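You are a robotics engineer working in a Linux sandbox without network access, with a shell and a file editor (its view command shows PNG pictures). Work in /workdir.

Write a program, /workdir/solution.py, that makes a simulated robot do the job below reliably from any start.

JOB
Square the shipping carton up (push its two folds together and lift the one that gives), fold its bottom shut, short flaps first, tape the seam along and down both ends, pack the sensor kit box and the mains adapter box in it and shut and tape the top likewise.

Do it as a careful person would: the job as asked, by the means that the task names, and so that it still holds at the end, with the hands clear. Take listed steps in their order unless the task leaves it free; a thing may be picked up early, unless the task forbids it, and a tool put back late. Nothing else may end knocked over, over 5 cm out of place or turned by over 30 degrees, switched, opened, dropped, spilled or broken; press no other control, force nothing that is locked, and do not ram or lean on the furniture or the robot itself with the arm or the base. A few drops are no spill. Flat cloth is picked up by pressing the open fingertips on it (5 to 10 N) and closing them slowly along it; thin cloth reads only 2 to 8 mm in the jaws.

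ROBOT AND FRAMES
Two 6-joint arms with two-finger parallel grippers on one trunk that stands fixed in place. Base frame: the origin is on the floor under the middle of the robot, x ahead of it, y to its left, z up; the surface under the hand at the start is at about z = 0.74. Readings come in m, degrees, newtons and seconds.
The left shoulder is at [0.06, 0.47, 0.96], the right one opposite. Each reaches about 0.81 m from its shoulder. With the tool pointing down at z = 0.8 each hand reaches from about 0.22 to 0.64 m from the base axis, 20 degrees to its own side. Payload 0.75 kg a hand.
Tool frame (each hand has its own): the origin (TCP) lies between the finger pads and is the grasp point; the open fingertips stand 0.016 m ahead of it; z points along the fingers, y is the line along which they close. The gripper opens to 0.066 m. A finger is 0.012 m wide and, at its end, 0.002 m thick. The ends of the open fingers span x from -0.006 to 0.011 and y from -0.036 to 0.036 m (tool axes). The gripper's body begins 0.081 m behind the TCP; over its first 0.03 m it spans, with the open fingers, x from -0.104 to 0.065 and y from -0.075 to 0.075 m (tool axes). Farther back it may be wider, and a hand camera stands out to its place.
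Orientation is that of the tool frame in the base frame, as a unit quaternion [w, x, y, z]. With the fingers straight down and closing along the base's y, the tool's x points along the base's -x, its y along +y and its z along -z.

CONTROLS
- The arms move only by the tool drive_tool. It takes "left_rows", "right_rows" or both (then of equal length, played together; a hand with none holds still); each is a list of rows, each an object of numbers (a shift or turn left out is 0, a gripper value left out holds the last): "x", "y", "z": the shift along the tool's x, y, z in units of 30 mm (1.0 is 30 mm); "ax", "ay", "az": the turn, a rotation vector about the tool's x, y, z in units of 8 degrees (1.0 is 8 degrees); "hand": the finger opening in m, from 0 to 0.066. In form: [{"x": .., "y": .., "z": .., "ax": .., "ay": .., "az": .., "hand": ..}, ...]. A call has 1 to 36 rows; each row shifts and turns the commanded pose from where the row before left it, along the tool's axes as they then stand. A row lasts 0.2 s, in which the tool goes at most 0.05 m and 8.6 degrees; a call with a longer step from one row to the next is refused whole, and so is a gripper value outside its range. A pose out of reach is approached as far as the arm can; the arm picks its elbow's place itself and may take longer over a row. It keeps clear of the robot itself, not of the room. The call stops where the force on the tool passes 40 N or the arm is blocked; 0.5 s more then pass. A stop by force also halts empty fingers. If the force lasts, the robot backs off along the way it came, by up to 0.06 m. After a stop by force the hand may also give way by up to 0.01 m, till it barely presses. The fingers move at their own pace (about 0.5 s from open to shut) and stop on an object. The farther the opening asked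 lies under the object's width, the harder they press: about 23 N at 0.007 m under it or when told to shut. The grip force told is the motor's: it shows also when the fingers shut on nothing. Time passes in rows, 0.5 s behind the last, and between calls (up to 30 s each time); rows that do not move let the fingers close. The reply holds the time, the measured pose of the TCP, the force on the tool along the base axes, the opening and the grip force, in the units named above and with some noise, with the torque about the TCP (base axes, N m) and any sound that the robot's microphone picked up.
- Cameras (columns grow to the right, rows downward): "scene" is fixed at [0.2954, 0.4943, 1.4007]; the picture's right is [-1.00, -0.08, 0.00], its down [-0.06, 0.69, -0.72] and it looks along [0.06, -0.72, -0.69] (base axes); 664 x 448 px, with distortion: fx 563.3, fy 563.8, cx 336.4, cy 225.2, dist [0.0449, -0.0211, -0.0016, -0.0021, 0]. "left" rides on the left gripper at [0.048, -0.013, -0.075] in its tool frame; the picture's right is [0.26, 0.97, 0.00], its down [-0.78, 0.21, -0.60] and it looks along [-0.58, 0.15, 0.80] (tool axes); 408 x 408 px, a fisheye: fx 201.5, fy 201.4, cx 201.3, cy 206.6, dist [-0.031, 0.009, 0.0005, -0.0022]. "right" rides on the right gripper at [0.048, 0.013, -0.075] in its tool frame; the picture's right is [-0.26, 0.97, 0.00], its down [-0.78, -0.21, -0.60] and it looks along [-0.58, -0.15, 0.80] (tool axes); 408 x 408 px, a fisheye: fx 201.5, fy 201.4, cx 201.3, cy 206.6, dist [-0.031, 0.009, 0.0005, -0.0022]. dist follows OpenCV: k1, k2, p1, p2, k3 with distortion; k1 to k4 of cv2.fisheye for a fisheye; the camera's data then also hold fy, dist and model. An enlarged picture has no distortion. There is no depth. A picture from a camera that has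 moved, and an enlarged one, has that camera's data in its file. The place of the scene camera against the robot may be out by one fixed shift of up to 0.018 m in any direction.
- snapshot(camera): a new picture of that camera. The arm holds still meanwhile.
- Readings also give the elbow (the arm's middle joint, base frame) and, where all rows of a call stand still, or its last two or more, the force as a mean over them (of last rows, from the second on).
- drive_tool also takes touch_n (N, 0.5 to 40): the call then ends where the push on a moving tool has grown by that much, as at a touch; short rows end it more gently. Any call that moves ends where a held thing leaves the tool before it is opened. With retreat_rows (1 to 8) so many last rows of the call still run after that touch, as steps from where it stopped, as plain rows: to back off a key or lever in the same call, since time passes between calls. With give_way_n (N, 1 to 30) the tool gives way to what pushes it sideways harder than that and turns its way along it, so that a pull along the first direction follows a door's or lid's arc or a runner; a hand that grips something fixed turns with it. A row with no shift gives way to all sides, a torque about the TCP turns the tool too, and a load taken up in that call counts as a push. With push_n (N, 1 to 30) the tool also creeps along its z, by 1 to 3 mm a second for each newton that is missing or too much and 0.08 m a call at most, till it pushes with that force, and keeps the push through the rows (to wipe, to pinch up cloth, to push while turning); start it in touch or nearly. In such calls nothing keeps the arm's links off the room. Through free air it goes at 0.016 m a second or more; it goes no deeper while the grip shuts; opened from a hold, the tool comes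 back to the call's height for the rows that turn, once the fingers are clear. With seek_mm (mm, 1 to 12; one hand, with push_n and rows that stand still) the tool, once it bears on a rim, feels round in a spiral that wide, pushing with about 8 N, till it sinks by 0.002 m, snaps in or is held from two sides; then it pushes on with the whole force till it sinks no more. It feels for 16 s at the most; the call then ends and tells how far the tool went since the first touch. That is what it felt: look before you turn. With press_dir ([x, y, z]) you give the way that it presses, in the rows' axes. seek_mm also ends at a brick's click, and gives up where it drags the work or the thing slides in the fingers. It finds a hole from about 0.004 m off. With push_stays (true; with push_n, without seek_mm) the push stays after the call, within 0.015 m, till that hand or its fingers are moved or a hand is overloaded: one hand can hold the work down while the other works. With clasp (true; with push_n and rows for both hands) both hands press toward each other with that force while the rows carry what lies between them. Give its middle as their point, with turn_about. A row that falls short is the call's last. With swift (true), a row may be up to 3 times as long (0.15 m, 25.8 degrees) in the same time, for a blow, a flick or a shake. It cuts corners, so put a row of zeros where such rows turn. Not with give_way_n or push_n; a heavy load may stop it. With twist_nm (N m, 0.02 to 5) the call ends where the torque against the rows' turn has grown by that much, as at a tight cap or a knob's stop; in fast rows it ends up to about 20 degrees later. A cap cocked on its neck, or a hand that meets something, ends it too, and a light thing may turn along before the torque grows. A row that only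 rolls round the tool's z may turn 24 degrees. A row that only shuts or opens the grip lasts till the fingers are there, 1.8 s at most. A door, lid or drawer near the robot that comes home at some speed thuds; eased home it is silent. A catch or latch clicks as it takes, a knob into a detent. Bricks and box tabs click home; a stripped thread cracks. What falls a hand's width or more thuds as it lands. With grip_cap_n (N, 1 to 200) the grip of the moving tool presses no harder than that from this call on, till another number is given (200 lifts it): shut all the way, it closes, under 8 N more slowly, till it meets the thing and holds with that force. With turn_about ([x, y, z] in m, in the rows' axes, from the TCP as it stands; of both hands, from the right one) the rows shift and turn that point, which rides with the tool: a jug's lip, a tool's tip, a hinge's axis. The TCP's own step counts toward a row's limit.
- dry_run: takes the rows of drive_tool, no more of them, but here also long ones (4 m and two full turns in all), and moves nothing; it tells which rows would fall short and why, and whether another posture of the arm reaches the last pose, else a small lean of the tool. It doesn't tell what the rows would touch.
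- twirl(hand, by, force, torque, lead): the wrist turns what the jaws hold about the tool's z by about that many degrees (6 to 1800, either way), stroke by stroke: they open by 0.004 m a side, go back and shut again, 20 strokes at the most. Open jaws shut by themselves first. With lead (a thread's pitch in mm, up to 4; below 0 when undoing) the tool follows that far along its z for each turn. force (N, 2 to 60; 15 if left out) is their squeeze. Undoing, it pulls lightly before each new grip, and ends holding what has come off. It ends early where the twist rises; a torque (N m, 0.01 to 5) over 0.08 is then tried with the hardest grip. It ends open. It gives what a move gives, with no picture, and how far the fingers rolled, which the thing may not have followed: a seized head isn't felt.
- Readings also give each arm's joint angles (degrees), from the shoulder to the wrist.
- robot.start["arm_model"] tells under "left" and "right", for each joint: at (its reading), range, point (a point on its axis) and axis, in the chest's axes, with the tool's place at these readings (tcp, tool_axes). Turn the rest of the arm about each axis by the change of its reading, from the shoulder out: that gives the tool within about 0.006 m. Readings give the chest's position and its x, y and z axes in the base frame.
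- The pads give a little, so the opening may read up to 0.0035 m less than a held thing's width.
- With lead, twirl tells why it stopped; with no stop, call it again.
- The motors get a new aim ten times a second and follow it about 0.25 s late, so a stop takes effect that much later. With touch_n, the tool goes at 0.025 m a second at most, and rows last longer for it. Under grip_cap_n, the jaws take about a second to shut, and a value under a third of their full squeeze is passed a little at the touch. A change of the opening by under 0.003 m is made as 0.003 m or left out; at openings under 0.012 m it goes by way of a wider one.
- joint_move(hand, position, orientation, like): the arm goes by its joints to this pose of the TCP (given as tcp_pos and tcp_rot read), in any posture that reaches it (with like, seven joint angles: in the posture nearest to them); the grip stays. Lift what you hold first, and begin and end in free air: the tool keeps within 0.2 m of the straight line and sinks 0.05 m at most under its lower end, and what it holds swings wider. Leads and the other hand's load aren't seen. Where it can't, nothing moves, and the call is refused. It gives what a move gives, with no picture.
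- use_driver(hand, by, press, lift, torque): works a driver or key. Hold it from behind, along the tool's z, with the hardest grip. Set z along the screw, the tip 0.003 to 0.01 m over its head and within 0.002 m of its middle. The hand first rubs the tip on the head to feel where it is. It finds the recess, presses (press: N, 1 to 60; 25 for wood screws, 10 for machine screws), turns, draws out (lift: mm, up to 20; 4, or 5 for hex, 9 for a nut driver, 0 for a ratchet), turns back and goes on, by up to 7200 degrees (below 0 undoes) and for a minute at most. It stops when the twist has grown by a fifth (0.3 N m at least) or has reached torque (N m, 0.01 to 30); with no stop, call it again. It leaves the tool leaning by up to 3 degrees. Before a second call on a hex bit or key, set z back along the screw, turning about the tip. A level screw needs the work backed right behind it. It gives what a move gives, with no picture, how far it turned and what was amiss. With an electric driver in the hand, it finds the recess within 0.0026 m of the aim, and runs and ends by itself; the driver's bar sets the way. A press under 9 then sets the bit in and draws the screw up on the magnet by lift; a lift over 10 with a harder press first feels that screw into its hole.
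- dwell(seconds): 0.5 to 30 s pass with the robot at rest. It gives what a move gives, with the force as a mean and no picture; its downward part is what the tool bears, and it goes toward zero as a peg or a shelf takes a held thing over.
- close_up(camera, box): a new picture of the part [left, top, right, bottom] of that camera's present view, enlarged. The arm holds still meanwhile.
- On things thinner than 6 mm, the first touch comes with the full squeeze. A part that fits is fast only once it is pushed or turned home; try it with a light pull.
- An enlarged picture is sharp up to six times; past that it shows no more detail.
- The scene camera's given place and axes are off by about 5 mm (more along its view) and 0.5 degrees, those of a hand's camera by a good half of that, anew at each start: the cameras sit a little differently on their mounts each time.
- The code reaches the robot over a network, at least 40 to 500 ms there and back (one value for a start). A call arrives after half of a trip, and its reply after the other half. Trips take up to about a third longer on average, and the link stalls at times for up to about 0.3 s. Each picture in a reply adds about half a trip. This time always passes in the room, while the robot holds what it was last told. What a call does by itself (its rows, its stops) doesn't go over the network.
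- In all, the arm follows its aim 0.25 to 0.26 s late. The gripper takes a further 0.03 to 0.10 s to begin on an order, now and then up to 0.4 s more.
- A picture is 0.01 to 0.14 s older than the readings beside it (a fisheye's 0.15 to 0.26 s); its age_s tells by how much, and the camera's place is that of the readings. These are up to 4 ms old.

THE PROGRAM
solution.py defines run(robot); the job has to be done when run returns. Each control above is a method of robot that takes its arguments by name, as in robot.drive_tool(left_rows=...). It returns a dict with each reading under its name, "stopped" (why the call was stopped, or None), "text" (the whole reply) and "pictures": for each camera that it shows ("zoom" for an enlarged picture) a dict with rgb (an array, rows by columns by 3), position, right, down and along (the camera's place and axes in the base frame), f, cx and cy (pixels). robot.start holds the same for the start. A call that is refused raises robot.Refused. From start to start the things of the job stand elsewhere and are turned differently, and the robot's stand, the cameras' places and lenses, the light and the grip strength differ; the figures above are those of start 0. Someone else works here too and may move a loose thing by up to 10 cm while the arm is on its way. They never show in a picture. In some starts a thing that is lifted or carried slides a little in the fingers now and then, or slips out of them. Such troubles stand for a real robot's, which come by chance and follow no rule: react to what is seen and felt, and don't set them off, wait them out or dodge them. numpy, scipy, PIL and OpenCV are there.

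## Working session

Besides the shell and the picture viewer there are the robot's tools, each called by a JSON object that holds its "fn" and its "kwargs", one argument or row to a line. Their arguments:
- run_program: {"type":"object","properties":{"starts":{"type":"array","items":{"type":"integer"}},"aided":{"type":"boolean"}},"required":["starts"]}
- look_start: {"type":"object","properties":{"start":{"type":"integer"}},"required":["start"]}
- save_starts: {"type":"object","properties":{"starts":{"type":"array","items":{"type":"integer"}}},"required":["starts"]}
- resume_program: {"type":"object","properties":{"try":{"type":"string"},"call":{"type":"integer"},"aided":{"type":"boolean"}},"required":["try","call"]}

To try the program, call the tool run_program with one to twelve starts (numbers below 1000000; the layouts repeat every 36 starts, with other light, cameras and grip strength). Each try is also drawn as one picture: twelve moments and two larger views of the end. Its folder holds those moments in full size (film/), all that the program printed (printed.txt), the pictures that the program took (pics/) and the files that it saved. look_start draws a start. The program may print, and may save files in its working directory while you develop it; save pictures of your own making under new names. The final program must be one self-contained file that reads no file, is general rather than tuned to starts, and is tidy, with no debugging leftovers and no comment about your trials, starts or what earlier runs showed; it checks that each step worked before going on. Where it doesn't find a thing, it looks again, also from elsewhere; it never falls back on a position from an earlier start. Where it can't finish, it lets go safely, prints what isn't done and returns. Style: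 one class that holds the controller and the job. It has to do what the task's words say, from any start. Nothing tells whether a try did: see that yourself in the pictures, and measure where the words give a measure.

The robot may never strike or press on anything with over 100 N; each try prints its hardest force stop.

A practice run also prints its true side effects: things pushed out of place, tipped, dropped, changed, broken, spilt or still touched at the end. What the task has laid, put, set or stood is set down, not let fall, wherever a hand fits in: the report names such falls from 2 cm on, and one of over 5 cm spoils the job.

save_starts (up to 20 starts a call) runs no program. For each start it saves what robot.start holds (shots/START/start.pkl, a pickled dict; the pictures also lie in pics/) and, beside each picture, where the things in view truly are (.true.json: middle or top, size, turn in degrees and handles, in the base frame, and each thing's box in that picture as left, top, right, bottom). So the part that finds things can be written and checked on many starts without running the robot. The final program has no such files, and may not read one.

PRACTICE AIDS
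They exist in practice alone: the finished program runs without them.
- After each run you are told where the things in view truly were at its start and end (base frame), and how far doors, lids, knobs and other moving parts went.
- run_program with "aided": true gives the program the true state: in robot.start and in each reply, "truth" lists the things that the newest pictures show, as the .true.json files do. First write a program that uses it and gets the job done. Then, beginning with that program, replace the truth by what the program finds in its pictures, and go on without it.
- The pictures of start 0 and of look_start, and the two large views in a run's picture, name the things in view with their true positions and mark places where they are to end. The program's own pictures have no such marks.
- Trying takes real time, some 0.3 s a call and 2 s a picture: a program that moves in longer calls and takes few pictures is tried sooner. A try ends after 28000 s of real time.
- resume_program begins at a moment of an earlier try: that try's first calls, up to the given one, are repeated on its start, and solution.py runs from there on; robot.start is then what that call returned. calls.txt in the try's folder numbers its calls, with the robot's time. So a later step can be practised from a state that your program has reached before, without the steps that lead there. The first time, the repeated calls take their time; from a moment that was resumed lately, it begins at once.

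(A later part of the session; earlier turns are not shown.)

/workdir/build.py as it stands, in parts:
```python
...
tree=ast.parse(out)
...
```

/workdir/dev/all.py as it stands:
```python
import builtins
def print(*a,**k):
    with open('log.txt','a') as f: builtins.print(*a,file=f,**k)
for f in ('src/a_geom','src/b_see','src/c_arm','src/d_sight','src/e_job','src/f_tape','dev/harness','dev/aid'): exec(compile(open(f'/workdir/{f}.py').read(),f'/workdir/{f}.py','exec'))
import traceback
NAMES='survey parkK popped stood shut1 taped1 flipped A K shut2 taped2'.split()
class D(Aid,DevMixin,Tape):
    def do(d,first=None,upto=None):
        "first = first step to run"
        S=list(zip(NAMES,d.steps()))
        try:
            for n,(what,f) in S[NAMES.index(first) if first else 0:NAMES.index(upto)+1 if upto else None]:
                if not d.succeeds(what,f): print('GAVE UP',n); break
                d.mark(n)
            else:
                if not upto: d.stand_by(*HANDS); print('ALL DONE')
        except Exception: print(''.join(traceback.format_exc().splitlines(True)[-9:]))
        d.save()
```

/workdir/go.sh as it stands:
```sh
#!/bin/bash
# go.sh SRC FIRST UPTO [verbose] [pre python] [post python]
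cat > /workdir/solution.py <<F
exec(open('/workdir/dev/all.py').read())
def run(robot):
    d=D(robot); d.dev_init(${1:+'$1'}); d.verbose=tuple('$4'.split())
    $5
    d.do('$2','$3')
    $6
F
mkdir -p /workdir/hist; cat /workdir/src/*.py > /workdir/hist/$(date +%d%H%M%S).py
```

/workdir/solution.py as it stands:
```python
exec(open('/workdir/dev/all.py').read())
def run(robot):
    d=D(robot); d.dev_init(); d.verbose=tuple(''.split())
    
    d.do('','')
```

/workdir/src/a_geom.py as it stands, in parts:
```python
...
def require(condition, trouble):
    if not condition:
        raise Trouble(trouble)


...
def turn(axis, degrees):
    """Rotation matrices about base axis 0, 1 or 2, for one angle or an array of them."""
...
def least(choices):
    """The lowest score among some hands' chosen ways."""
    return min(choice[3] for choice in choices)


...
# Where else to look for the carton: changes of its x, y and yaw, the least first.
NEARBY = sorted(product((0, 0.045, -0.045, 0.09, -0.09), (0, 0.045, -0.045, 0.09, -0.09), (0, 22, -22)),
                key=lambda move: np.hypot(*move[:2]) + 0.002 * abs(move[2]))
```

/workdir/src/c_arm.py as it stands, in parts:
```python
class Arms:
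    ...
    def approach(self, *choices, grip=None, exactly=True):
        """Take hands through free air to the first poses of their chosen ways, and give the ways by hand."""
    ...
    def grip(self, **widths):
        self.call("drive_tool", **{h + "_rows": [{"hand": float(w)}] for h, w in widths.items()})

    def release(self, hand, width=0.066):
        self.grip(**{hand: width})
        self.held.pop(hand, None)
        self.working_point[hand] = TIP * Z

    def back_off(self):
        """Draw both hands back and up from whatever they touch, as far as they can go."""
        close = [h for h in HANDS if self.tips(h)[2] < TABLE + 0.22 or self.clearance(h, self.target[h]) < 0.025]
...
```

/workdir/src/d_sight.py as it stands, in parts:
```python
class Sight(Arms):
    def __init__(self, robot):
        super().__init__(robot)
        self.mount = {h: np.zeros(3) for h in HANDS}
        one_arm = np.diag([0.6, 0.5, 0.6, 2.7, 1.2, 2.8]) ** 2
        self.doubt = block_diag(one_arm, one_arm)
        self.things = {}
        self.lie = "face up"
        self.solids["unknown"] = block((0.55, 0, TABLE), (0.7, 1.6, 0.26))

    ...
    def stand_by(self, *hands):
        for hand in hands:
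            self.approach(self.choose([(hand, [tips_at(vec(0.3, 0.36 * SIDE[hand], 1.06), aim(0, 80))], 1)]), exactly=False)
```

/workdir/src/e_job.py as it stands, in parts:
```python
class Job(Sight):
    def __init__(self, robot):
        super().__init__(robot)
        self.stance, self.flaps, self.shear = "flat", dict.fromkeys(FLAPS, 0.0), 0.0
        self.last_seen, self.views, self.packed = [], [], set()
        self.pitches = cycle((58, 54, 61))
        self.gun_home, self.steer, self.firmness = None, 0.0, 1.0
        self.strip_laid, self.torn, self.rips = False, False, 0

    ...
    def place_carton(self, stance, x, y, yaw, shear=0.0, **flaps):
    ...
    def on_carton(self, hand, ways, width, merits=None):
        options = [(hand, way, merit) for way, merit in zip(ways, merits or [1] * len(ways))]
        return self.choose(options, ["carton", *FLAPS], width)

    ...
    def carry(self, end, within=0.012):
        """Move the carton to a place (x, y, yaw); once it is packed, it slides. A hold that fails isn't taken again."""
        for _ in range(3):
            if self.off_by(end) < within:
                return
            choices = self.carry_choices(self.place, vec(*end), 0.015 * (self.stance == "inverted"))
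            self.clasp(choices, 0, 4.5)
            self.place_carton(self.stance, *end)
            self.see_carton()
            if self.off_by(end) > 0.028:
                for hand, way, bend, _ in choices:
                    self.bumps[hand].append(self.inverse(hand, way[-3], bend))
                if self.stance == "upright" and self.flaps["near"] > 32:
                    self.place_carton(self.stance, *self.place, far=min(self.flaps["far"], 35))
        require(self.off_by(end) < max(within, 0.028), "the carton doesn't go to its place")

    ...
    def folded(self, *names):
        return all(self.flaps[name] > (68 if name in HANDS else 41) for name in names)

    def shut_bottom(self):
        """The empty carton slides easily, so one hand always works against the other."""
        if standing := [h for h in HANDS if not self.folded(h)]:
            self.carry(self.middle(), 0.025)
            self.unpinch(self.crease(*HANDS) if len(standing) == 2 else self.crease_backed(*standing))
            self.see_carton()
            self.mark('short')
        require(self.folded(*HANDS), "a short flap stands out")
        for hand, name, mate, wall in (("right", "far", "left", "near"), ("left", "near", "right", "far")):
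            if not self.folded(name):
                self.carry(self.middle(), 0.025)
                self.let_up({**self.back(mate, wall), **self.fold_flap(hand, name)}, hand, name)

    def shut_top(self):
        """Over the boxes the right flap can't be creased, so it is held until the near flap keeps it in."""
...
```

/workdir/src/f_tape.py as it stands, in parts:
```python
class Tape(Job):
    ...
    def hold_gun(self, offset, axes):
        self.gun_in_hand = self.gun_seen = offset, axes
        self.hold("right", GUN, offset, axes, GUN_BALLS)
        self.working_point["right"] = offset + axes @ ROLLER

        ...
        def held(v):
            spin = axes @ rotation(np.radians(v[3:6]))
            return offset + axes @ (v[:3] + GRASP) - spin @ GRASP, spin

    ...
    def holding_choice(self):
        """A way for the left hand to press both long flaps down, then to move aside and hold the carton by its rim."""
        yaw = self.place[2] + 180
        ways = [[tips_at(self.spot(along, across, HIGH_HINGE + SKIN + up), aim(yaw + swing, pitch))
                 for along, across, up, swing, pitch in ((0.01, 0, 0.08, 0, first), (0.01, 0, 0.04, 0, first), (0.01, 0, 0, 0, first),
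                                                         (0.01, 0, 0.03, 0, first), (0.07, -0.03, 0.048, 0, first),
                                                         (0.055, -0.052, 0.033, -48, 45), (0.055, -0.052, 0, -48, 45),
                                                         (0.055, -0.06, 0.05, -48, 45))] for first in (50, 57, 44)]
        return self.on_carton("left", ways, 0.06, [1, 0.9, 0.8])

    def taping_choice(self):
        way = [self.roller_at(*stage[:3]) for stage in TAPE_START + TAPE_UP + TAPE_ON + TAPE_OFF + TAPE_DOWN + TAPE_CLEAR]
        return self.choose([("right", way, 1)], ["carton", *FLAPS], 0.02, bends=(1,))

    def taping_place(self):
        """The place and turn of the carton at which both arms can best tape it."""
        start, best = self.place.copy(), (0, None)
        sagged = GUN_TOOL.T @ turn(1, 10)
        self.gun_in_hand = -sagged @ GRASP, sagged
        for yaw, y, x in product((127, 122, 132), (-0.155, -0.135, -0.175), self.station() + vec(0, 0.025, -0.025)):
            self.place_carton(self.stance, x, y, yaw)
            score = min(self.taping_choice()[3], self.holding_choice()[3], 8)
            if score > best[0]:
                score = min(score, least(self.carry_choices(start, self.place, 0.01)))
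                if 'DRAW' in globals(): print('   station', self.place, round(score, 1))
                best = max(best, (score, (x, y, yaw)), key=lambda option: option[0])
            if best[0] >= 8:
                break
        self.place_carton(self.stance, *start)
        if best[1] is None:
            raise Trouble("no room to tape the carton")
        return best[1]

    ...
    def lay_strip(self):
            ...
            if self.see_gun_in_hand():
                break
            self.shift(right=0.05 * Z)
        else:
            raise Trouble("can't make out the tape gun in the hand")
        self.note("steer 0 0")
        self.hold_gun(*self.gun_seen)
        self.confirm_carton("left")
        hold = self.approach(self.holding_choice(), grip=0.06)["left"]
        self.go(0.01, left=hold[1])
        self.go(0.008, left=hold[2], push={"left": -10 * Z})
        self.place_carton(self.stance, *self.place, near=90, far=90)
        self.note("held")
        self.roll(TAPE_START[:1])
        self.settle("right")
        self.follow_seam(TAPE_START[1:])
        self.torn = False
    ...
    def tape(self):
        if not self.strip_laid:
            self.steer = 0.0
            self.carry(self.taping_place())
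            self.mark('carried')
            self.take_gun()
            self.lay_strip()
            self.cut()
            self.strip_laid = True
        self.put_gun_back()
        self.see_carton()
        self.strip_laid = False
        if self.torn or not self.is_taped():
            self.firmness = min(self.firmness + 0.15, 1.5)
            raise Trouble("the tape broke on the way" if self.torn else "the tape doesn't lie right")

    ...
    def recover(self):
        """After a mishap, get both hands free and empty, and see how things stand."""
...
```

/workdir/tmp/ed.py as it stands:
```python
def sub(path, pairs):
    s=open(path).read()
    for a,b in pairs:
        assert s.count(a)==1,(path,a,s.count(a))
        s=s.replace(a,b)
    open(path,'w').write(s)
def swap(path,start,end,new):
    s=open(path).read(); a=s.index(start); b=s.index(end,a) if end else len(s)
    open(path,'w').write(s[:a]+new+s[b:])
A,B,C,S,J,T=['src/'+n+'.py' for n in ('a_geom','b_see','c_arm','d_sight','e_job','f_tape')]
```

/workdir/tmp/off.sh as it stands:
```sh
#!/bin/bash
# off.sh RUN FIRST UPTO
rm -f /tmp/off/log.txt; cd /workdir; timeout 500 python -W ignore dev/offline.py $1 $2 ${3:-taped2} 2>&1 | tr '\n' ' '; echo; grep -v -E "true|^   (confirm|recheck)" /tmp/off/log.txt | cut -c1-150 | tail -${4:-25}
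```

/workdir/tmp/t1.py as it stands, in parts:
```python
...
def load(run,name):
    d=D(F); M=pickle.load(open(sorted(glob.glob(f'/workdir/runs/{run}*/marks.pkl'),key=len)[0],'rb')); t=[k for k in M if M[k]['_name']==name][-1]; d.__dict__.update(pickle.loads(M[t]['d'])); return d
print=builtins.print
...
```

```bash
cd /workdir && cat > tmp/e.py <<'F'
from ed import *
sub(J,[
('''                if self.stance == "upright" and self.flaps["near"] > 32:
                    self.place_carton(self.stance, *self.place, far=min(self.flaps["far"], 35))
''',''),
('''(68 if name in HANDS else 41)''','''(68 if name in HANDS else 39)'''),
('''        require(self.folded(*HANDS), "a short flap stands out")
        for hand''','''        require(self.folded(*HANDS), "a short flap stands out")
        self.fold_long_flaps()

    def fold_long_flaps(self):
        for hand'''),
])
sub(T,[
('''        return self.on_carton("left", ways, 0.06, [1, 0.9, 0.8])''','''        return self.on_carton("left", ways, 0.066, [1, 0.9, 0.8])'''),
('''self.approach(self.holding_choice(), grip=0.06)["left"]''','''self.approach(self.holding_choice(), grip=0.066)["left"]'''),
('''["carton", *FLAPS], 0.02, bends=(1,))
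''','''["carton", *FLAPS, GUN, "handle"], 0.02, bends=(1,))

    def taping_room(self):
        """How freely both arms could tape the carton where it stands, with the gun drooping in the fingers."""
        sagged = GUN_TOOL.T @ turn(1, 10)
        self.hold_gun(-sagged @ GRASP, sagged)
        choices = self.taping_choice(), self.holding_choice()
        self.let_go("right")
        return least(choices)
'''),
('''        sagged = GUN_TOOL.T @ turn(1, 10)
        self.gun_in_hand = -sagged @ GRASP, sagged
        for yaw''','''        for yaw'''),
('''            score = min(self.taping_choice()[3], self.holding_choice()[3], 8)''','''            score = min(self.taping_room(), 6)'''),
('''            if best[0] >= 8:''','''            if best[0] >= 6:'''),
('''            self.carry(self.taping_place())
''','''            self.shut_top() if self.stance == "upright" else self.fold_long_flaps()
            place = self.taping_place()
            self.carry(place, 0.022)
            if self.taping_room() < 3:
                self.carry(place)
            require(self.folded("near", "far"), "a long flap has opened")
'''),
])
sub(C,[('''        self.grip(**{hand: width})
        self.held.pop(hand, None)
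''','''        self.grip(**{hand: width})
        self.let_go(hand)

    def let_go(self, hand):
        self.held.pop(hand, None)
''')])
F
PYTHONPATH=tmp python tmp/e.py; cat > tmp/t27.py <<'F'
exec(open('/workdir/tmp/t1.py').read())
import re,warnings,io,contextlib; warnings.simplefilter('ignore')
for run in sorted(glob.glob('/workdir/runs/121_start*')+glob.glob('/workdir/runs/118_start*'))[int(sys.argv[1])::2]:
  L=open(run+'/log.txt').read(); out=[]
  for mk in ('shut1','shut2'):
    if 'MARK '+mk not in L: continue
    d=load(run.split('/')[-1],mk)
    part=L.split('MARK '+mk)[1].split('MARK carried')[0]
    st=[(float(m[3]),[float(x) for x in m[:3]]) for m in re.findall(r'station \[ *(\S+) +(\S+) +(\S+) *\] (\S+)',part)]
    if not st: continue
    old=max(st,key=lambda s:s[0])[1]
    b=io.StringIO()
    with contextlib.redirect_stdout(b): new=d.taping_place()
    sc=[l.split()[-1] for l in b.getvalue().strip().split('\n')]
    d.place_carton(d.stance,*new)
    out.append(f'{mk} {old} > {np.round(new,3).tolist()} {sc} room {d.taping_room():.1f}')
  print(run[-2:],*out)
F
python tmp/t27.py 0 > tmp/o0.txt & python tmp/t27.py 1 > tmp/o1.txt; wait; sort tmp/o0.txt tmp/o1.txt | cut -c1-230
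```

```text
17 shut1 [0.39, -0.155, 127.0] > [0.39, -0.155, 127.0] ['6'] room 9.4 shut2 [0.39, -0.155, 127.0] > [0.39, -0.155, 127.0] ['6'] room 10.5
18 shut1 [0.39, -0.155, 127.0] > [0.39, -0.155, 127.0] ['6'] room 9.4 shut2 [0.39, -0.155, 127.0] > [0.39, -0.155, 127.0] ['6'] room 10.6
22 shut1 [0.39, -0.155, 127.0] > [0.39, -0.155, 127.0] ['6'] room 9.4 shut2 [0.39, -0.155, 127.0] > [0.39, -0.155, 127.0] ['6'] room 10.5
23 shut1 [0.36, -0.155, 127.0] > [0.36, -0.155, 127.0] ['6'] room 9.7 shut2 [0.385, -0.135, 127.0] > [0.385, -0.155, 127.0] ['5.4', '6'] room 10.4
24 shut1 [0.39, -0.155, 127.0] > [0.39, -0.155, 127.0] ['6'] room 9.4
25 shut1 [0.39, -0.155, 127.0] > [0.39, -0.155, 127.0] ['6'] room 9.4 shut2 [0.39, -0.155, 127.0] > [0.39, -0.155, 127.0] ['6'] room 10.6
26 shut1 [0.35, -0.155, 127.0] > [0.35, -0.155, 127.0] ['6'] room 9.4 shut2 [0.375, -0.135, 127.0] > [0.375, -0.155, 127.0] ['5.3', '6'] room 10.4
27 shut1 [0.39, -0.155, 127.0] > [0.415, -0.155, 127.0] ['6'] room 7.7 shut2 [0.415, -0.155, 127.0] > [0.415, -0.155, 127.0] ['6'] room 9.5
28 shut1 [0.39, -0.155, 127.0] > [0.39, -0.155, 127.0] ['6'] room 9.4 shut2 [0.39, -0.155, 127.0] > [0.39, -0.155, 127.0] ['6'] room 10.6
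29 shut1 [0.39, -0.155, 127.0] > [0.39, -0.155, 127.0] ['6'] room 9.4 shut2 [0.39, -0.155, 127.0] > [0.39, -0.155, 127.0] ['6'] room 10.6
30 shut1 [0.39, -0.155, 127.0] > [0.39, -0.155, 127.0] ['6'] room 9.4
31 shut1 [0.355, -0.155, 127.0] > [0.355, -0.155, 127.0] ['6'] room 9.6
36
37 shut1 [0.39, -0.155, 127.0] > [0.39, -0.155, 127.0] ['6'] room 9.5 shut2 [0.39, -0.155, 127.0] > [0.39, -0.155, 127.0] ['6'] room 10.7
38 shut1 [0.39, -0.155, 127.0] > [0.39, -0.155, 127.0] ['6'] room 9.4 shut2 [0.415, -0.155, 127.0] > [0.39, -0.175, 122.0] ['3.3', '0', '3.3', '0', '4.8', '3.2', '6'] room 8.6
39 shut1 [0.39, -0.155, 127.0] > [0.39, -0.155, 127.0] ['6'] room 9.4 shut2 [0.415, -0.155, 127.0] > [0.39, -0.155, 127.0] ['6'] room 10.6
40 shut1 [0.39, -0.155, 127.0] > [0.39, -0.155, 127.0] ['6'] room 9.4 shut2 [0.39, -0.155, 127.0] > [0.39, -0.155, 127.0] ['6'] room 10.6
41 shut1 [0.39, -0.155, 127.0] > [0.39, -0.155, 127.0] ['6'] room 9.4 shut2 [0.39, -0.155, 127.0] > [0.39, -0.155, 127.0] ['6'] room 10.6
42 shut1 [0.39, -0.155, 127.0] > [0.39, -0.155, 127.0] ['6'] room 9.4 shut2 [0.415, -0.155, 127.0] > [0.39, -0.155, 127.0] ['6'] room 10.7
43 shut1 [0.39, -0.155, 127.0] > [0.39, -0.155, 127.0] ['6'] room 9.4 shut2 [0.39, -0.155, 127.0] > [0.39, -0.155, 127.0] ['6'] room 10.7
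44 shut1 [0.39, -0.155, 127.0] > [0.39, -0.155, 127.0] ['6'] room 9.4 shut2 [0.39, -0.155, 127.0] > [0.39, -0.155, 127.0] ['6'] room 10.6
45 shut1 [0.39, -0.155, 127.0] > [0.39, -0.155, 127.0] ['6'] room 9.4 shut2 [0.39, -0.155, 127.0] > [0.39, -0.155, 127.0] ['6'] room 10.6
46 shut1 [0.39, -0.155, 127.0] > [0.39, -0.155, 127.0] ['6'] room 9.4 shut2 [0.39, -0.155, 127.0] > [0.39, -0.155, 127.0] ['6'] room 10.7
47 shut1 [0.39, -0.155, 127.0] > [0.39, -0.155, 127.0] ['6'] room 9.4 shut2 [0.39, -0.155, 127.0] > [0.39, -0.155, 127.0] ['6'] room 10.7
```

```bash
cd /workdir && cat > tmp/e.py <<'F'
from ed import *
sub(A,[('(0, 22, -22)),','(0, 22, -22, 45, -45)),')])
F
PYTHONPATH=tmp python tmp/e.py; ./go.sh "" "" ""; cat dev/offline.py | head -70; for r in 121_start36 118_start17 118_start18; do tmp/off.sh $r parkK:popped shut1 12; done
```

```text
# dry check of solution.py with a perfectly tracking stand-in: offline.py RUN MARK  |  offline.py start N
import sys,glob,pickle,os,numpy as np
from scipy.spatial.transform import Rotation
os.makedirs('/tmp/off',exist_ok=True); os.chdir('/tmp/off')
G={'__name__':'sol'}; exec(open('/workdir/solution.py').read(),G)
Arms=G.get('Arms') or G['Packer']; HANDS=G['HANDS']
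S0=pickle.load(open('/workdir/shots/0/start.pkl','rb'))
class Fake:
    Refused=RuntimeError
    def __init__(s):
        s.start=S0; s.a=Arms.__new__(Arms); s.a.offset={h:np.zeros(6) for h in HANDS}; s.a.shoulder={h:np.array([0.06,0.47*G['SIDE'][h],0.96]) for h in HANDS}
        if sys.argv[1]=='start':
            sys.path.insert(0,'/workdir/dev'); import layouts
            st=pickle.load(open(f'/workdir/shots/{sys.argv[2]}/start.pkl','rb')); s.t=0; s.truth=list(layouts.things(int(sys.argv[2])).values())
            s.q={h:np.array(st[h+'_joint angles'])[[0,1,3,4,5,6]] for h in HANDS}; s.cmd={h:s.a.forward(h,s.q[h]) for h in HANDS}; s.w={h:0.066 for h in HANDS}
        else:
            M=pickle.load(open(glob.glob(f'/workdir/runs/{sys.argv[1]}*/marks.pkl')[0],'rb')); s.t=[k for k in M if M[k]['_name']==sys.argv[2].split(':')[0]][-1]
            d=pickle.loads(M[s.t]['d']); s.q={h:d['target'][h]-d['offset'][h] for h in HANDS}; s.cmd=dict(d['command']); s.truth=list(d['_truth'].values()); s.w=d.get('_w',{h:0.0 for h in HANDS})
        s.start=s.reply()
    def reply(s):
        r={'time_s':s.t,'stopped':None,'text':'','truth':s.truth,'pictures':{**S0['pictures'],'zoom':S0['pictures']['scene']}}
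        for h in HANDS:
            p,R=s.cmd[h]; x,y,z,w=Rotation.from_matrix(R).as_quat()
            r.update({h+'_tcp_pos':list(p),h+'_tcp_rot':[w,x,y,z],h+'_force':[0,0,0],h+'_wrist_torque':[0,0,0],h+'_grip_width':s.w[h],h+'_gripper_force':0,h+'_joint angles':list(np.insert(s.q[h],2,0))})
        return r
    def drive_tool(s,**k):
        for h in HANDS:
            for row in k.get(h+'_rows',[]):
                p,R=s.cmd[h]; g=lambda *n:np.array([row.get(i,0) for i in n])
                assert np.linalg.norm(g('x','y','z'))*0.03<=0.05 and np.linalg.norm(g('ax','ay','az'))*8<=8.6
                s.cmd[h]=p+R@g('x','y','z')*0.03,R@Rotation.from_rotvec(np.radians(g('ax','ay','az')*8)).as_matrix(); s.w[h]=row.get('hand',s.w[h])
                o=[q for b in(1,-1) if (q:=s.a.inverse(h,s.cmd[h],b)) is not None]
                if o: s.q[h]=min(o,key=lambda q:np.abs(q-s.q[h]).sum())
        s.t+=0.5+0.2*max(len(k.get(h+'_rows',[])) for h in HANDS); return s.reply()
    def __getattr__(s,n): return lambda **k:s.reply()
G['OFFLINE']=True
if 'D' in G and len(sys.argv)>3:
    D=G['D']; F=Fake(); d=D(F); d.dev_init(sys.argv[1])
    d.recheck=lambda n,v,e=0:0; d.find=lambda n,v=():None; d.see_gun_in_hand=lambda:True; d.is_taped=lambda:True; d.handle_error=lambda:np.zeros(3); d.is_bottom_up=lambda:d.stance=='inverted'; d.fit_carton=lambda v,s,g,sp,sh=3:(np.array(g,float),1); d.mark=lambda n:print('mark',n,round(F.t))
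    d.yielding=lambda h,q,f:0; d.look=lambda h:None; d.seen=lambda *a:None; d.note=lambda t:None; d.save=lambda:None
    def grip(**k):
        for h,w in k.items():
            near=min((n for n in d.things if n!=G['PACK']),key=lambda n:np.linalg.norm(d.things[n][0]-d.tips(h)))
            F.w[h]=w if w>0.04 else 0.0215 if near==G['GUN'] else G['BOXES'][near][1]
        d.state=F.reply()
    play=d.play
    def spied(paths,*a,**k):
        n=len(next(iter(paths.values()))); q={h:np.array(paths.get(h,[d.target[h]]*n)) for h in HANDS}
        (A,ra),(B,rb)=(d.spheres(h,q[h]) for h in HANDS); g=(np.linalg.norm(A[:,:,None]-B[:,None],axis=-1)-ra[:,None]-rb); i=np.unravel_index(g.argmin(),g.shape)
        if g.min()<0.012: import inspect; print('NEAR',round(g.min()*1000),i[1:],[f.function for f in inspect.stack()[1:6] if f.function not in('go','succeeds','do')],'\n')
        play(paths,*a,**k); d.heard+=' rip'*bool(d.push['right']@d.push['right']>20)
    d.play=spied
    d.grip=grip; d.do(sys.argv[2].split(':')[-1],sys.argv[3]); sys.exit()
G['run'](Fake())
mark lined 192 mark popped 243 mark stood 293 mark short 319 mark shut1 383 
restored 121_start36 parkK 164.8 164.8 0.0
   goal [ 0.39  -0.097  0.747] -90
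   let up far 60 -4
   let up near 59 -3
mark lined 161 mark popped 212 mark stood 255 mark short 281 mark shut1 350 
restored 118_start17 parkK 119.5 119.5 0.0
   goal [ 0.39  -0.102  0.747] -90
   let up far 60 -4
   let up near 59 -3
mark lined 178 mark popped 234 mark stood 273 mark short 299 mark shut1 366 
restored 118_start18 parkK 151.8 151.8 0.0
   goal [ 0.39  -0.087  0.747] -90
   let up far 60 -4
   let up near 59 -3
```

```bash
cd /workdir && cat build.py && python build.py && python -m pyflakes solution.py 2>&1 | head; grep -nE "DRAW|LOUD|mark\(|note\(|seen\(|_hand\b|open\(|pickle|print" solution.py | head -30; wc solution.py; awk 'length>140' solution.py | wc -l; sed -n 1,22p solution.py; tail -25 solution.py
```

```text
import re,sys,ast
R=lambda n:open(f'/workdir/src/{n}.py').read()
HEAD='''"""Square up, tape, pack and seal a shipping carton with two soft-jointed arms.

The hand cameras first calibrate the joints and find the things; the two boxes wait on the robot's deck while the
carton is opened, shut and taped at its bottom, and turned over. Every step is checked in new pictures, and after a
mishap the robot frees its hands, looks again and repeats the step."""

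'''
def clean(s):
    return ''.join(l for l in s.splitlines(True) if not re.search(r"in globals\(\)|self\.(note|seen|mark)\(",l))
inits,bodies=[],[]
for n in ('c_arm','d_sight','e_job','f_tape'):
    s=clean(R(n)).split('\n',1)[1]
    m=re.match(r"    def __init__\(self, robot\):\n((?:        .*\n)+)\n",s)
    if m: inits.append(m.group(1).replace("        super().__init__(robot)\n","")); s=s[m.end():]
    bodies.append(s.strip('\n'))
out=HEAD+clean(R('a_geom')).strip('\n')+'\n\n\n'+clean(R('b_see')).strip('\n')+'\n\n\nclass Packer:\n    """The controller of both arms and their cameras, and the job that it does."""\n\n    def __init__(self, robot):\n'+''.join(inits)+'\n'+'\n\n'.join(bodies)+'\n\n\ndef run(robot):\n    Packer(robot).work()\n'
tree=ast.parse(out)
names=[f.name for c in tree.body if isinstance(c,ast.ClassDef) for f in c.body if isinstance(f,ast.FunctionDef)]
assert len(names)==len(set(names)),[n for n in names if names.count(n)>1]
for n in names+[f.name for f in tree.body if isinstance(f,ast.FunctionDef)]+re.findall(r'\b[A-Z_]{3,}\b',R('a_geom')):
    if len(re.findall(r'\b'+n+r'\b',out))<2 and n not in('__init__','run'): print('unused',n)
print(len(out.splitlines()),'lines; longest',max(map(len,out.splitlines())))
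open(sys.argv[1] if len(sys.argv)>1 else '/workdir/solution.py','w').write(out)
1953 lines; longest 144
python3.13: No module named pyflakes
410:def footprint(name, points, margin=0.0):
425:        core, inside, around = (footprint(name, patch @ turn(2, yaw), margin) for margin in (-0.03, 0, 0.025))
1602:        self.gun_in_hand = self.gun_seen = offset, axes
1606:    def see_gun_in_hand(self):
1616:        for droop, (offset, axes) in product((0, 8, -8, 16), (self.gun_seen, self.gun_in_hand)):
1709:            R = G @ turn(1, 90) @ self.gun_in_hand[1].T
1724:                hanging = self.gun_in_hand[1][2, 0] > 0.99
1743:        offset, axes = self.gun_in_hand
1810:            seen = self.see_gun_in_hand()
1837:            if self.see_gun_in_hand():
1924:                print(f"Could not {what}: {trouble}.")
1949:        print("Not done: " + "; ".join(what for what, _ in steps) + "." if steps else "The carton is packed and taped.")
  1953  13346 105205 solution.py
4
"""Square up, tape, pack and seal a shipping carton with two soft-jointed arms.

The hand cameras first calibrate the joints and find the things; the two boxes wait on the robot's deck while the
carton is opened, shut and taped at its bottom, and turned over. Every step is checked in new pictures, and after a
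mishap the robot frees its hands, looks again and repeats the step."""

from contextlib import suppress
from functools import partial
from itertools import cycle, product

import numpy as np
import cv2
from scipy.linalg import block_diag
from scipy.spatial.transform import Rotation

X, Y, Z = np.eye(3)
HANDS = ("left", "right")
SIDE = {"left": 1, "right": -1}
ATTEMPTS = 5

# The arm: link lengths (m), joint ranges (degrees) and the fingertips' lead over the TCP.
ELBOW = np.array([0.0596, 0.0, 0.3])
    def steps(self):
        return [("look over the table", self.survey),
                ("set the two boxes aside", self.clear_table),
                ("square the carton up", self.square_up),
                ("stand it on its top", self.stand_up),
                ("fold its bottom shut", self.shut_bottom),
                ("tape its bottom", self.tape),
                ("turn it over", self.turn_over),
                (f"pack the {ADAPTER}", partial(self.pack, ADAPTER)),
                (f"pack the {KIT}", partial(self.pack, KIT)),
                ("fold its top shut", self.shut_top),
                ("tape its top", self.tape)]

    def work(self):
        steps = self.steps()
        while steps and self.succeeds(*steps[0]):
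            del steps[0]
        for hand in HANDS:
            with suppress(Trouble):
                self.stand_by(hand)
        print("Not done: " + "; ".join(what for what, _ in steps) + "." if steps else "The carton is packed and taped.")


def run(robot):
    Packer(robot).work()
```

```bash
cd /workdir && cat src/b_see.py
```

```text
# ---- seeing: a view is a hand camera's picture; a shape is a thing's faces and the dark lines on it

def pixels(view, points):
    """Where points show in a fisheye view."""
    c = (points - view["position"]) @ view["axes"].T
    r = np.hypot(c[..., 0], c[..., 1]) + 1e-9
    a = np.arctan2(r, c[..., 2])
    scale = a * np.polyval([*view["dist"][::-1], 1], a * a) / r
    return np.stack([view["cx"] + view["f"] * c[..., 0] * scale, view["cy"] + view["fy"] * c[..., 1] * scale], -1)


def sample(view, uv):
    """The colours at an array of picture places."""
    flat = uv.reshape(-1, uv.shape[-2], 2).astype(np.float32)
    colours = cv2.remap(view["colour"], flat, None, cv2.INTER_LINEAR, borderMode=cv2.BORDER_REPLICATE)
    return colours.reshape(*uv.shape[:-1], 3)


def in_sight(view, points):
    """Which points lie within the view and behind no part of the robot."""
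    ray = points - view["position"]
    far = np.linalg.norm(ray, axis=-1, keepdims=True)
    ray = ray / far
    seen = ray @ view["axes"][2] > np.cos(np.radians(55))
    centres, radii = view["robot"]
    offsets = centres - view["position"]
    along = ray @ offsets.T
    hidden = (np.sum(offsets ** 2, 1) - along ** 2 < radii ** 2) & (along > 0) & (along < far)
    return seen & ~hidden.any(-1)


def behind(faces, eye, points):
    """Which points a face hides; a face is a parallelogram, given by its corners."""
    corner, a, b = faces[:, 0], faces[:, 1] - faces[:, 0], faces[:, 3] - faces[:, 0]
    ray = points - eye
    matrix = np.stack(np.broadcast_arrays(a, b, -ray[:, None]), -1) + 1e-9 * np.eye(3)
    u, v, t = np.moveaxis(np.linalg.solve(matrix, np.broadcast_to(eye - corner, matrix.shape[:-1])[..., None])[..., 0], -1, 0)
    ahead = (1 - t) * np.linalg.norm(ray, axis=1)[:, None]
    return ((abs(u - 0.5) < 0.51) & (abs(v - 0.5) < 0.51) & (t > 0) & (ahead > 0.004)).any(1)


def plate(corner, a, b):
    return [corner, corner + a, corner + a + b, corner + b]


def sides(outline):
    return [(outline[i - 1], outline[i]) for i in range(len(outline))]


def cuboid(centre, size, R):
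    """A cuboid's top and side faces, and its edges."""
    low = plate(centre - R @ size / 2, R[:, 0] * size[0], R[:, 1] * size[1])
    up = R[:, 2] * size[2]
    top = [p + up for p in low]
    return [top] + [plate(p, q - p, up) for p, q in sides(low)], sides(top) + sides(low) + list(zip(low, top))


def edge_marks(view, ends, dark, reach):
    """For short stretches of outline: their normals, and the offsets and strengths of the best edges beside them."""
    tangent = ends[:, 1] - ends[:, 0]
    normal = tangent[:, ::-1] * (-1, 1) / np.linalg.norm(tangent, axis=1)[:, None]
    line = ends[:, None, 0] + tangent[:, None] * np.linspace(0.05, 0.95, 9)[:, None]
    offsets = np.arange(-reach - 3, reach + 3.1, 0.5)
    profile = sample(view, line[:, :, None] + normal[:, None, None] * offsets[:, None]).mean(1)
    profile /= profile.mean(1, keepdims=True)
    step = profile[:, 8:-4] - profile[:, 4:-8]
    light = profile.mean(-1)
    ridge = np.maximum(np.minimum(light[:, 12:], light[:, :-12]) - light[:, 6:-6], 0)
    strength = np.where(dark[:, None], ridge, np.sqrt(step.mean(-1) ** 2 + 4 * step.var(-1)))
    before, middle, after = strength[:, :-2], strength[:, 1:-1], strength[:, 2:]
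    peaks = np.where((middle > before) & (middle >= after), middle, 0)
    place = offsets[7:-7] + 0.25 * np.clip((after - before) / (2 * middle - before - after + 1e-9), -1, 1)
    best = np.argsort(-peaks, axis=1)[:, :6]
    height = np.take_along_axis(peaks, best, 1) ** 2
    return normal, np.take_along_axis(place, best, 1), height / (height + 0.04 ** 2)


def outline(views, shape, values):
    """A shape's faces, edges and which of those are dark lines, for each view.

    The last values are six for each view: by how much its hand is turned about the tips (degrees) and shifted."""
    faces, edges, lines = shape(values[:-6 * len(views)])
    dark = np.arange(len(edges) + len(lines)) >= len(edges)
    return [[view["tips"] + (np.array(part) - view["tips"] - error[3:]) @ rotation(np.radians(error[:3]))
             for part in (faces, edges + lines)] + [dark]
            for view, error in zip(views, values[-6 * len(views):].reshape(-1, 6))]


def edge_terms(view, faces, edges, dark, nudged, reach):
    """The edges found beside the visible outline, and how far each of the nudged outlines moves towards them."""
    parts = np.clip(np.linalg.norm(np.diff(pixels(view, edges), axis=1), axis=-1)[:, 0] / 12, 1, 25).astype(int)
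    which = np.repeat(np.arange(len(edges)), parts)
    shares = np.concatenate([(np.arange(n)[:, None] + (0, 1, 0.5)) / n for n in parts])[..., None]
    spots = edges[which, :1] * (1 - shares) + edges[which, 1:] * shares
    uv = pixels(view, spots)
    keep = in_sight(view, spots).all(1) & ~behind(faces, view["position"], spots[:, 2])
    keep &= np.linalg.norm(uv[:, 1] - uv[:, 0], axis=1) > 3
    if not keep.any():
        return np.zeros((0, len(nudged))), np.zeros((0, 6)), np.zeros((0, 6))
    which, shares, uv = which[keep], shares[keep, 2], uv[keep]
    normal, place, weight = edge_marks(view, uv, dark[which], reach)
    moved = pixels(view, nudged[:, which, 0] * (1 - shares) + nudged[:, which, 1] * shares) - uv[:, 2]
    if 'DRAW' in globals(): view['drawn'] = uv, normal
    return np.sum(moved * normal, -1).T, place, weight


def align(views, shape, prior, scatter, reaches=(20, 8, 4)):
    """Fit a shape to the edges in some views, from prior values and their covariance.

    Gives the fitted values, their covariance and the share of the outline that was found."""
    count = len(prior)
    root = np.linalg.cholesky(scatter + 1e-14 * np.eye(count))
    x, random = np.zeros(count), np.random.default_rng(0)
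    for reach in reaches:
        nudged = [outline(views, shape, prior + root @ (x + nudge)) for nudge in 0.01 * np.eye(count)]
        terms = [edge_terms(view, *lines, np.array([other[i][1] for other in nudged]), reach)
                 for i, (view, lines) in enumerate(zip(views, outline(views, shape, prior + root @ x)))]
        J, place, weight = map(np.concatenate, zip(*terms))
        if len(J) < 8:
            return prior, scatter, 0.0
        J = J / 0.01
        tries = random.normal(size=(60, count))
        tries *= (np.linspace(0, 1, 60) * np.minimum(1.5, reach / np.abs(tries @ J.T).max(1)))[:, None]
        for blur in np.geomspace(reach / 5, 0.9, 10):
            match = weight * np.exp(-0.5 * ((place - (tries @ J.T)[..., None]) / blur) ** 2)
            trust = match / (match.sum(-1, keepdims=True) + 0.15) / (3 * blur ** 2)
            firmness = (J.T * trust.sum(-1)[:, None]) @ J + np.eye(count)
            tries = np.linalg.solve(firmness, ((trust * place).sum(-1) @ J - x)[..., None])[..., 0]
        found = match.max(-1)
        best = np.argmax(np.log(found + 0.15).sum(1) / 3 - 0.5 * np.sum((x + tries) ** 2, 1))
        x = x + tries[best]
    if 'DRAW' in globals(): DRAW(views, [len(t[0]) for t in terms], J @ tries[best], found[best])
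    return prior + root @ x, root @ np.linalg.inv(firmness[best]) @ root.T, found[best].mean()


def finger_shape(p, R):
    corners = np.array([(0.0137, 0.0443, -0.008), (0.0091, 0.0331, 0.016), (-0.0002, 0.0323, 0.016),
                        (-0.0129, 0.0357, -0.02)])
    edges = [edge for s in (-1, 1) for edge in sides(p + (corners * (1, s, 1)) @ R.T)[1:]]
    return lambda v: ([plate(p + R[:, 2], X, Y)], edges, [])


def box_shape(name, floor, screens):
    def shape(v):
        faces, edges = cuboid(vec(v[0], v[1], floor + BOXES[name][2] / 2), BOXES[name], turn(2, v[2]))
        return [*faces, *screens], edges, []
    return shape


def gun_shape(p, G):
    """The tape gun: its handle, the rims of its roll and its roller, and the dark core of the roll."""
    def ring(centre, radius, count):
        return p + (centre + radius * turn(2, np.linspace(0, 360, count, endpoint=False))[:, :, 0]) @ G.T
    faces, edges = cuboid(p, vec(0.129, 0.0212, 0.028), G)
    lines, waist, half = [], ring(ROLL, 0.052, 12), 0.026 * G[:, 2]
    faces += [plate(a - half, b - a, 2 * half) for a, b in sides(waist)] + [waist[k::3] for k in range(3)]
    for side in (Z, -Z):
        edges += sides(ring(ROLL + 0.026 * side, 0.054, 30)) + sides(ring(ROLLER + 0.027 * side, 0.0125, 8))
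        lines += sides(ring(ROLL + 0.026 * side, 0.0368, 24))
    return faces, edges, lines


def pack_shape(v):
    """The flat carton: its outline, the slots between the upper layer's flaps, and their creases."""
    def at(along, across):
        height = TABLE + np.interp(along, (-0.18, -0.03), (0.007, 0.0135))
        return vec(v[0], v[1], height) + turn(2, v[2]) @ vec(along, across, 0)
    edges = [(at(-0.1808, -0.1237), at(-0.1808, 0.1237)), (at(0.1804, -0.127), at(0.1804, 0.127))]
    lines = []
    for s in (-1, 1):
        edges += [(at(-0.1808, s * 0.1237), at(-0.0295, s * 0.1237)), (at(-0.0295, s * 0.127), at(0.1804, s * 0.127))]
        lines += [(at(-0.0295, s * 0.053), at(-0.0295, s * 0.12)), (at(-0.0295, s * 0.0513), at(0.1804, s * 0.0513)),
                  (at(-0.0295, s * 0.047), at(-0.1808, s * 0.047))]
    return [plate(vec(0, 0, TABLE), X, Y)], edges, lines


def carton_frame(stance, x, y, yaw, shear=0.0):
    """The carton's middle and its axes, which are skew by `shear` degrees while it is not square."""
    skew = np.column_stack([X, heading(90 - shear), Z])
    if stance == "lying":
        return vec(x, y, TABLE + SKIN + WIDE * skew[1, 1]), turn(2, yaw) @ turn(0, -90) @ skew
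    return vec(x, y, MIDDLE_HEIGHT[stance]), turn(2, yaw) @ skew


def shut_shape(stance):
    def shape(v):
        height = MIDDLE_HEIGHT[stance] + HIGH_HINGE + SKIN - TABLE
        return *cuboid(vec(v[0], v[1], TABLE + height / 2), vec(2 * (LONG + SKIN), 2 * (WIDE + SKIN), height), turn(2, v[2])), []
    return shape


def carton_shape(stance):
    """The opened carton, from its x, y, yaw and shear and the angles of its upper flaps."""
    def shape(v):
        centre, C = carton_frame(stance, *v[:4])
        faces, edges = [], []
        for (name, out), angle in zip(FLAPS.items(), v[4:]):
            hinge, (along, away, off) = flap_frame(name, angle)[0], flap_frame(name, angle)[1].T
            half = abs(along @ (LONG, WIDE, 0))
            depth = 2 * hinge[2] + (SKIN if stance == "upright" else FLAP)
            wall = plate(hinge + out * SKIN - along * (half + SKIN), 2 * along * (half + SKIN), -Z * depth)
            flap = plate(hinge + off * SKIN / 2 - along * (half - 0.003), 2 * along * (half - 0.003), away * FLAP)
            faces += [wall, flap]
            edges += sides(wall)[2:] + sides(flap)
        return centre + np.array(faces) @ C.T, list(centre + np.array(edges) @ C.T), []
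    return shape


# Colours as log brightness, log red/green and log green/blue against the table's wood: their middle and their spread.
COLOURS = {PACK: ((-0.05, 0.06, 0.08), (0.25, 0.05, 0.06)), KIT: ((0.3, -0.11, -0.23), (0.22, 0.08, 0.08)),
           ADAPTER: ((-0.13, -0.65, -0.26), (0.3, 0.25, 0.12)), GUN: ((-0.45, 0.82, -0.14), (0.35, 0.25, 0.15)),
           "table": ((-0.12, 0.02, 0.03), (0.36, 0.09, 0.11))}
CELL = 0.005
GRID = np.stack(np.meshgrid(np.arange(0.05, 0.9, CELL), np.arange(-0.8, 0.65, CELL), [0.0], indexing="ij"), -1)[:, :, 0]


def tints(view, points):
    return np.log(sample(view, pixels(view, points))) @ np.array([[1 / 3, 1, 0], [1 / 3, -1, 1], [1 / 3, 0, -1]])


def chart(view, name, height):
    """A view laid onto a level plane: how much each cell has a thing's colour, and which cells show."""
    points = GRID + Z * height
    tint, seen = tints(view, points), in_sight(view, points)
    wood = tint[seen & (abs(tint[..., 1] - 0.15) < 0.15) & (abs(tint[..., 2] - 0.28) < 0.2)]
    if len(wood) < 200:
        return np.zeros(seen.shape), np.zeros_like(seen)
    wood = wood[wood[:, 0] > np.percentile(wood[:, 0], 40)]
    middle, spread = COLOURS[name]
    tint = np.minimum(tint - np.median(wood, 0), (0.3, np.inf, np.inf))
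    return np.exp(-0.5 * np.sum(((tint - middle) / spread) ** 2, -1)) * seen, seen


def footprint(name, points, margin=0.0):
    """Which points, in a thing's own frame, lie on its coloured top (the gun's handle) or within a margin of it."""
    half = BOXES[name][:2] / 2 if name in BOXES else vec(0.18, 0.125) if name == PACK else vec(0.065, 0.012)
    return np.all(abs(points[..., :2]) < half + margin, -1)


def candidates(views, name, floor, count=3):
    """The places (x, y, yaw) where a thing's colour and outline stand out most from what it lies on, and by how much."""
    match, seen = np.sum([chart(view, name, floor + (0.01 if name == PACK else 0.037)) for view in views], 0)
    bare = np.max([chart(view, "table", TABLE)[0] > 0.25 for view in views], 0) | (floor == DECK)
    layers = np.dstack([match / np.maximum(seen, 1), bare & (seen > 0), seen > 0]).astype(np.float32)
    span = np.arange(-50, 51) * CELL
    patch = np.stack(np.meshgrid(span, span, [0.0], indexing="ij"), -1)[:, :, 0]
    yaws, scores = np.arange(0, 180, 6), []
    for yaw in yaws:
        core, inside, around = (footprint(name, patch @ turn(2, yaw), margin) for margin in (-0.03, 0, 0.025))
        sums = np.array([cv2.filter2D(layers, -1, (mask / mask.sum()).astype(np.float32), borderType=cv2.BORDER_CONSTANT)
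                         for mask in (inside & ~core, around & ~inside)])
        on, beside = sums / np.maximum(sums[..., 2:], 0.05)
        shown = np.clip(sums[..., 2].min(0), 0, 1)
        scores.append((on[..., 0] - beside[..., 0]) * np.minimum(beside[..., 1] / 0.7, 1) * np.sqrt(shown))
    scores, found = np.array(scores), []
    for _ in range(count):
        k, i, j = np.unravel_index(scores.argmax(), scores.shape)
        found.append((vec(*GRID[i, j, :2], yaws[k]), scores[k, i, j]))
        scores[:, np.linalg.norm(GRID - GRID[i, j], axis=-1) < 0.04] = -1
    return found
```

```bash
cd /workdir && cat > tmp/e.py <<'F'
from ed import *
sub(T,[('''        with suppress(Trouble):
            self.recover()
''','''        with suppress(Trouble, self.robot.Refused):
            self.recover()
'''),('''            with suppress(Trouble):
                self.stand_by(hand)
''','''            with suppress(Trouble, self.robot.Refused):
                self.stand_by(hand)
''')])
F
PYTHONPATH=tmp python tmp/e.py; python build.py; cat > tmp/lint.py <<'F'
import ast,builtins,symtable,sys
src=open('/workdir/solution.py').read(); tree=ast.parse(src)
top=symtable.symtable(src,'s','exec'); G={s.get_name() for s in top.get_symbols()}|set(dir(builtins))
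def walk(t):
    for s in t.get_symbols():
        if s.is_global() and s.get_name() not in G: print('undefined',t.get_name(),s.get_name())
    for c in t.get_children(): walk(c)
walk(top)
for f in ast.walk(tree):
    if isinstance(f,ast.FunctionDef):
        st={n.id for n in ast.walk(f) if isinstance(n,ast.Name) and isinstance(n.ctx,ast.Store)}|{a.arg for a in f.args.args}
        ld={n.id for n in ast.walk(f) if isinstance(n,ast.Name) and not isinstance(n.ctx,ast.Store)}
        if u:=st-ld-{'_','self'}: print('unused',f.name,u)
cls=[c for c in tree.body if isinstance(c,ast.ClassDef) and c.name=='Packer'][0]
meth={f.name for f in cls.body if isinstance(f,ast.FunctionDef)}
A=[n for n in ast.walk(cls) if isinstance(n,ast.Attribute) and isinstance(n.value,ast.Name) and n.value.id=='self']
st={n.attr for n in A if isinstance(n.ctx,ast.Store)}; ld={n.attr for n in A if not isinstance(n.ctx,ast.Store)}
print('attr undefined',ld-st-meth,'never read',st-ld,'clash',st&meth)
init=[f for f in cls.body if isinstance(f,ast.FunctionDef) and f.name=='__init__'][0]
print('not in init',st-{n.attr for n in ast.walk(init) if isinstance(n,ast.Attribute) and isinstance(n.ctx,ast.Store)})
F
python tmp/lint.py; cp solution.py hist/final1.py
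```

```text
1953 lines; longest 144
attr undefined set() never read set() clash set()
not in init {'place', 'edge', 'carton', 'gun_seen', 'gun_in_hand'}
```

```bash
cd /workdir && cat > tmp/e.py <<'F'
from ed import *
sub(J,[('''        self.last_seen, self.views, self.packed = [], [], set()
''','''        self.place = self.carton = self.gun_in_hand = self.gun_seen = None
        self.last_seen, self.views, self.packed = [], [], set()
''')])
sub(S,[('''        self.things = {}
''','''        self.things, self.edge = {}, None
''')])
F
PYTHONPATH=tmp python tmp/e.py; python build.py; python tmp/lint.py; cp solution.py hist/final1.py; sed -n '/^class Packer/,/---- readings/p' solution.py
```

```text
1954 lines; longest 144
attr undefined set() never read set() clash set()
not in init set()
class Packer:
    """The controller of both arms and their cameras, and the job that it does."""

    def __init__(self, robot):
        self.robot = robot
        self.state = robot.start
        self.shoulder = {h: vec(0.06, 0.47 * SIDE[h], 0.96) for h in HANDS}
        self.offset = {h: np.zeros(6) for h in HANDS}
        self.command = {h: self.reading(h)[1] for h in HANDS}
        self.in_step = {h: False for h in HANDS}
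        self.target = {h: self.joints(h) for h in HANDS}
        self.bias = {h: np.zeros(6) for h in HANDS}
        self.trend = {h: np.zeros(6) for h in HANDS}
        self.push = {h: np.zeros(3) for h in HANDS}
        self.working_point = {h: TIP * Z for h in HANDS}
        self.solids = {"deck": block((-0.13, 0, DECK - 0.2), (0.6, 1.6, 0.4))}
        self.held = {}
        self.bumps = {h: [] for h in HANDS}
        self.heard = ""
        self.random = np.random.default_rng(0)
        self.mount = {h: np.zeros(3) for h in HANDS}
        one_arm = np.diag([0.6, 0.5, 0.6, 2.7, 1.2, 2.8]) ** 2
        self.doubt = block_diag(one_arm, one_arm)
        self.things, self.edge = {}, None
        self.lie = "face up"
        self.solids["unknown"] = block((0.55, 0, TABLE), (0.7, 1.6, 0.26))
        self.stance, self.flaps, self.shear = "flat", dict.fromkeys(FLAPS, 0.0), 0.0
        self.place = self.carton = self.gun_in_hand = self.gun_seen = None
        self.last_seen, self.views, self.packed = [], [], set()
        self.pitches = cycle((58, 54, 61))
        self.gun_home, self.steer, self.firmness = None, 0.0, 1.0
        self.strip_laid, self.torn, self.rips = False, False, 0

    # ---- readings
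```

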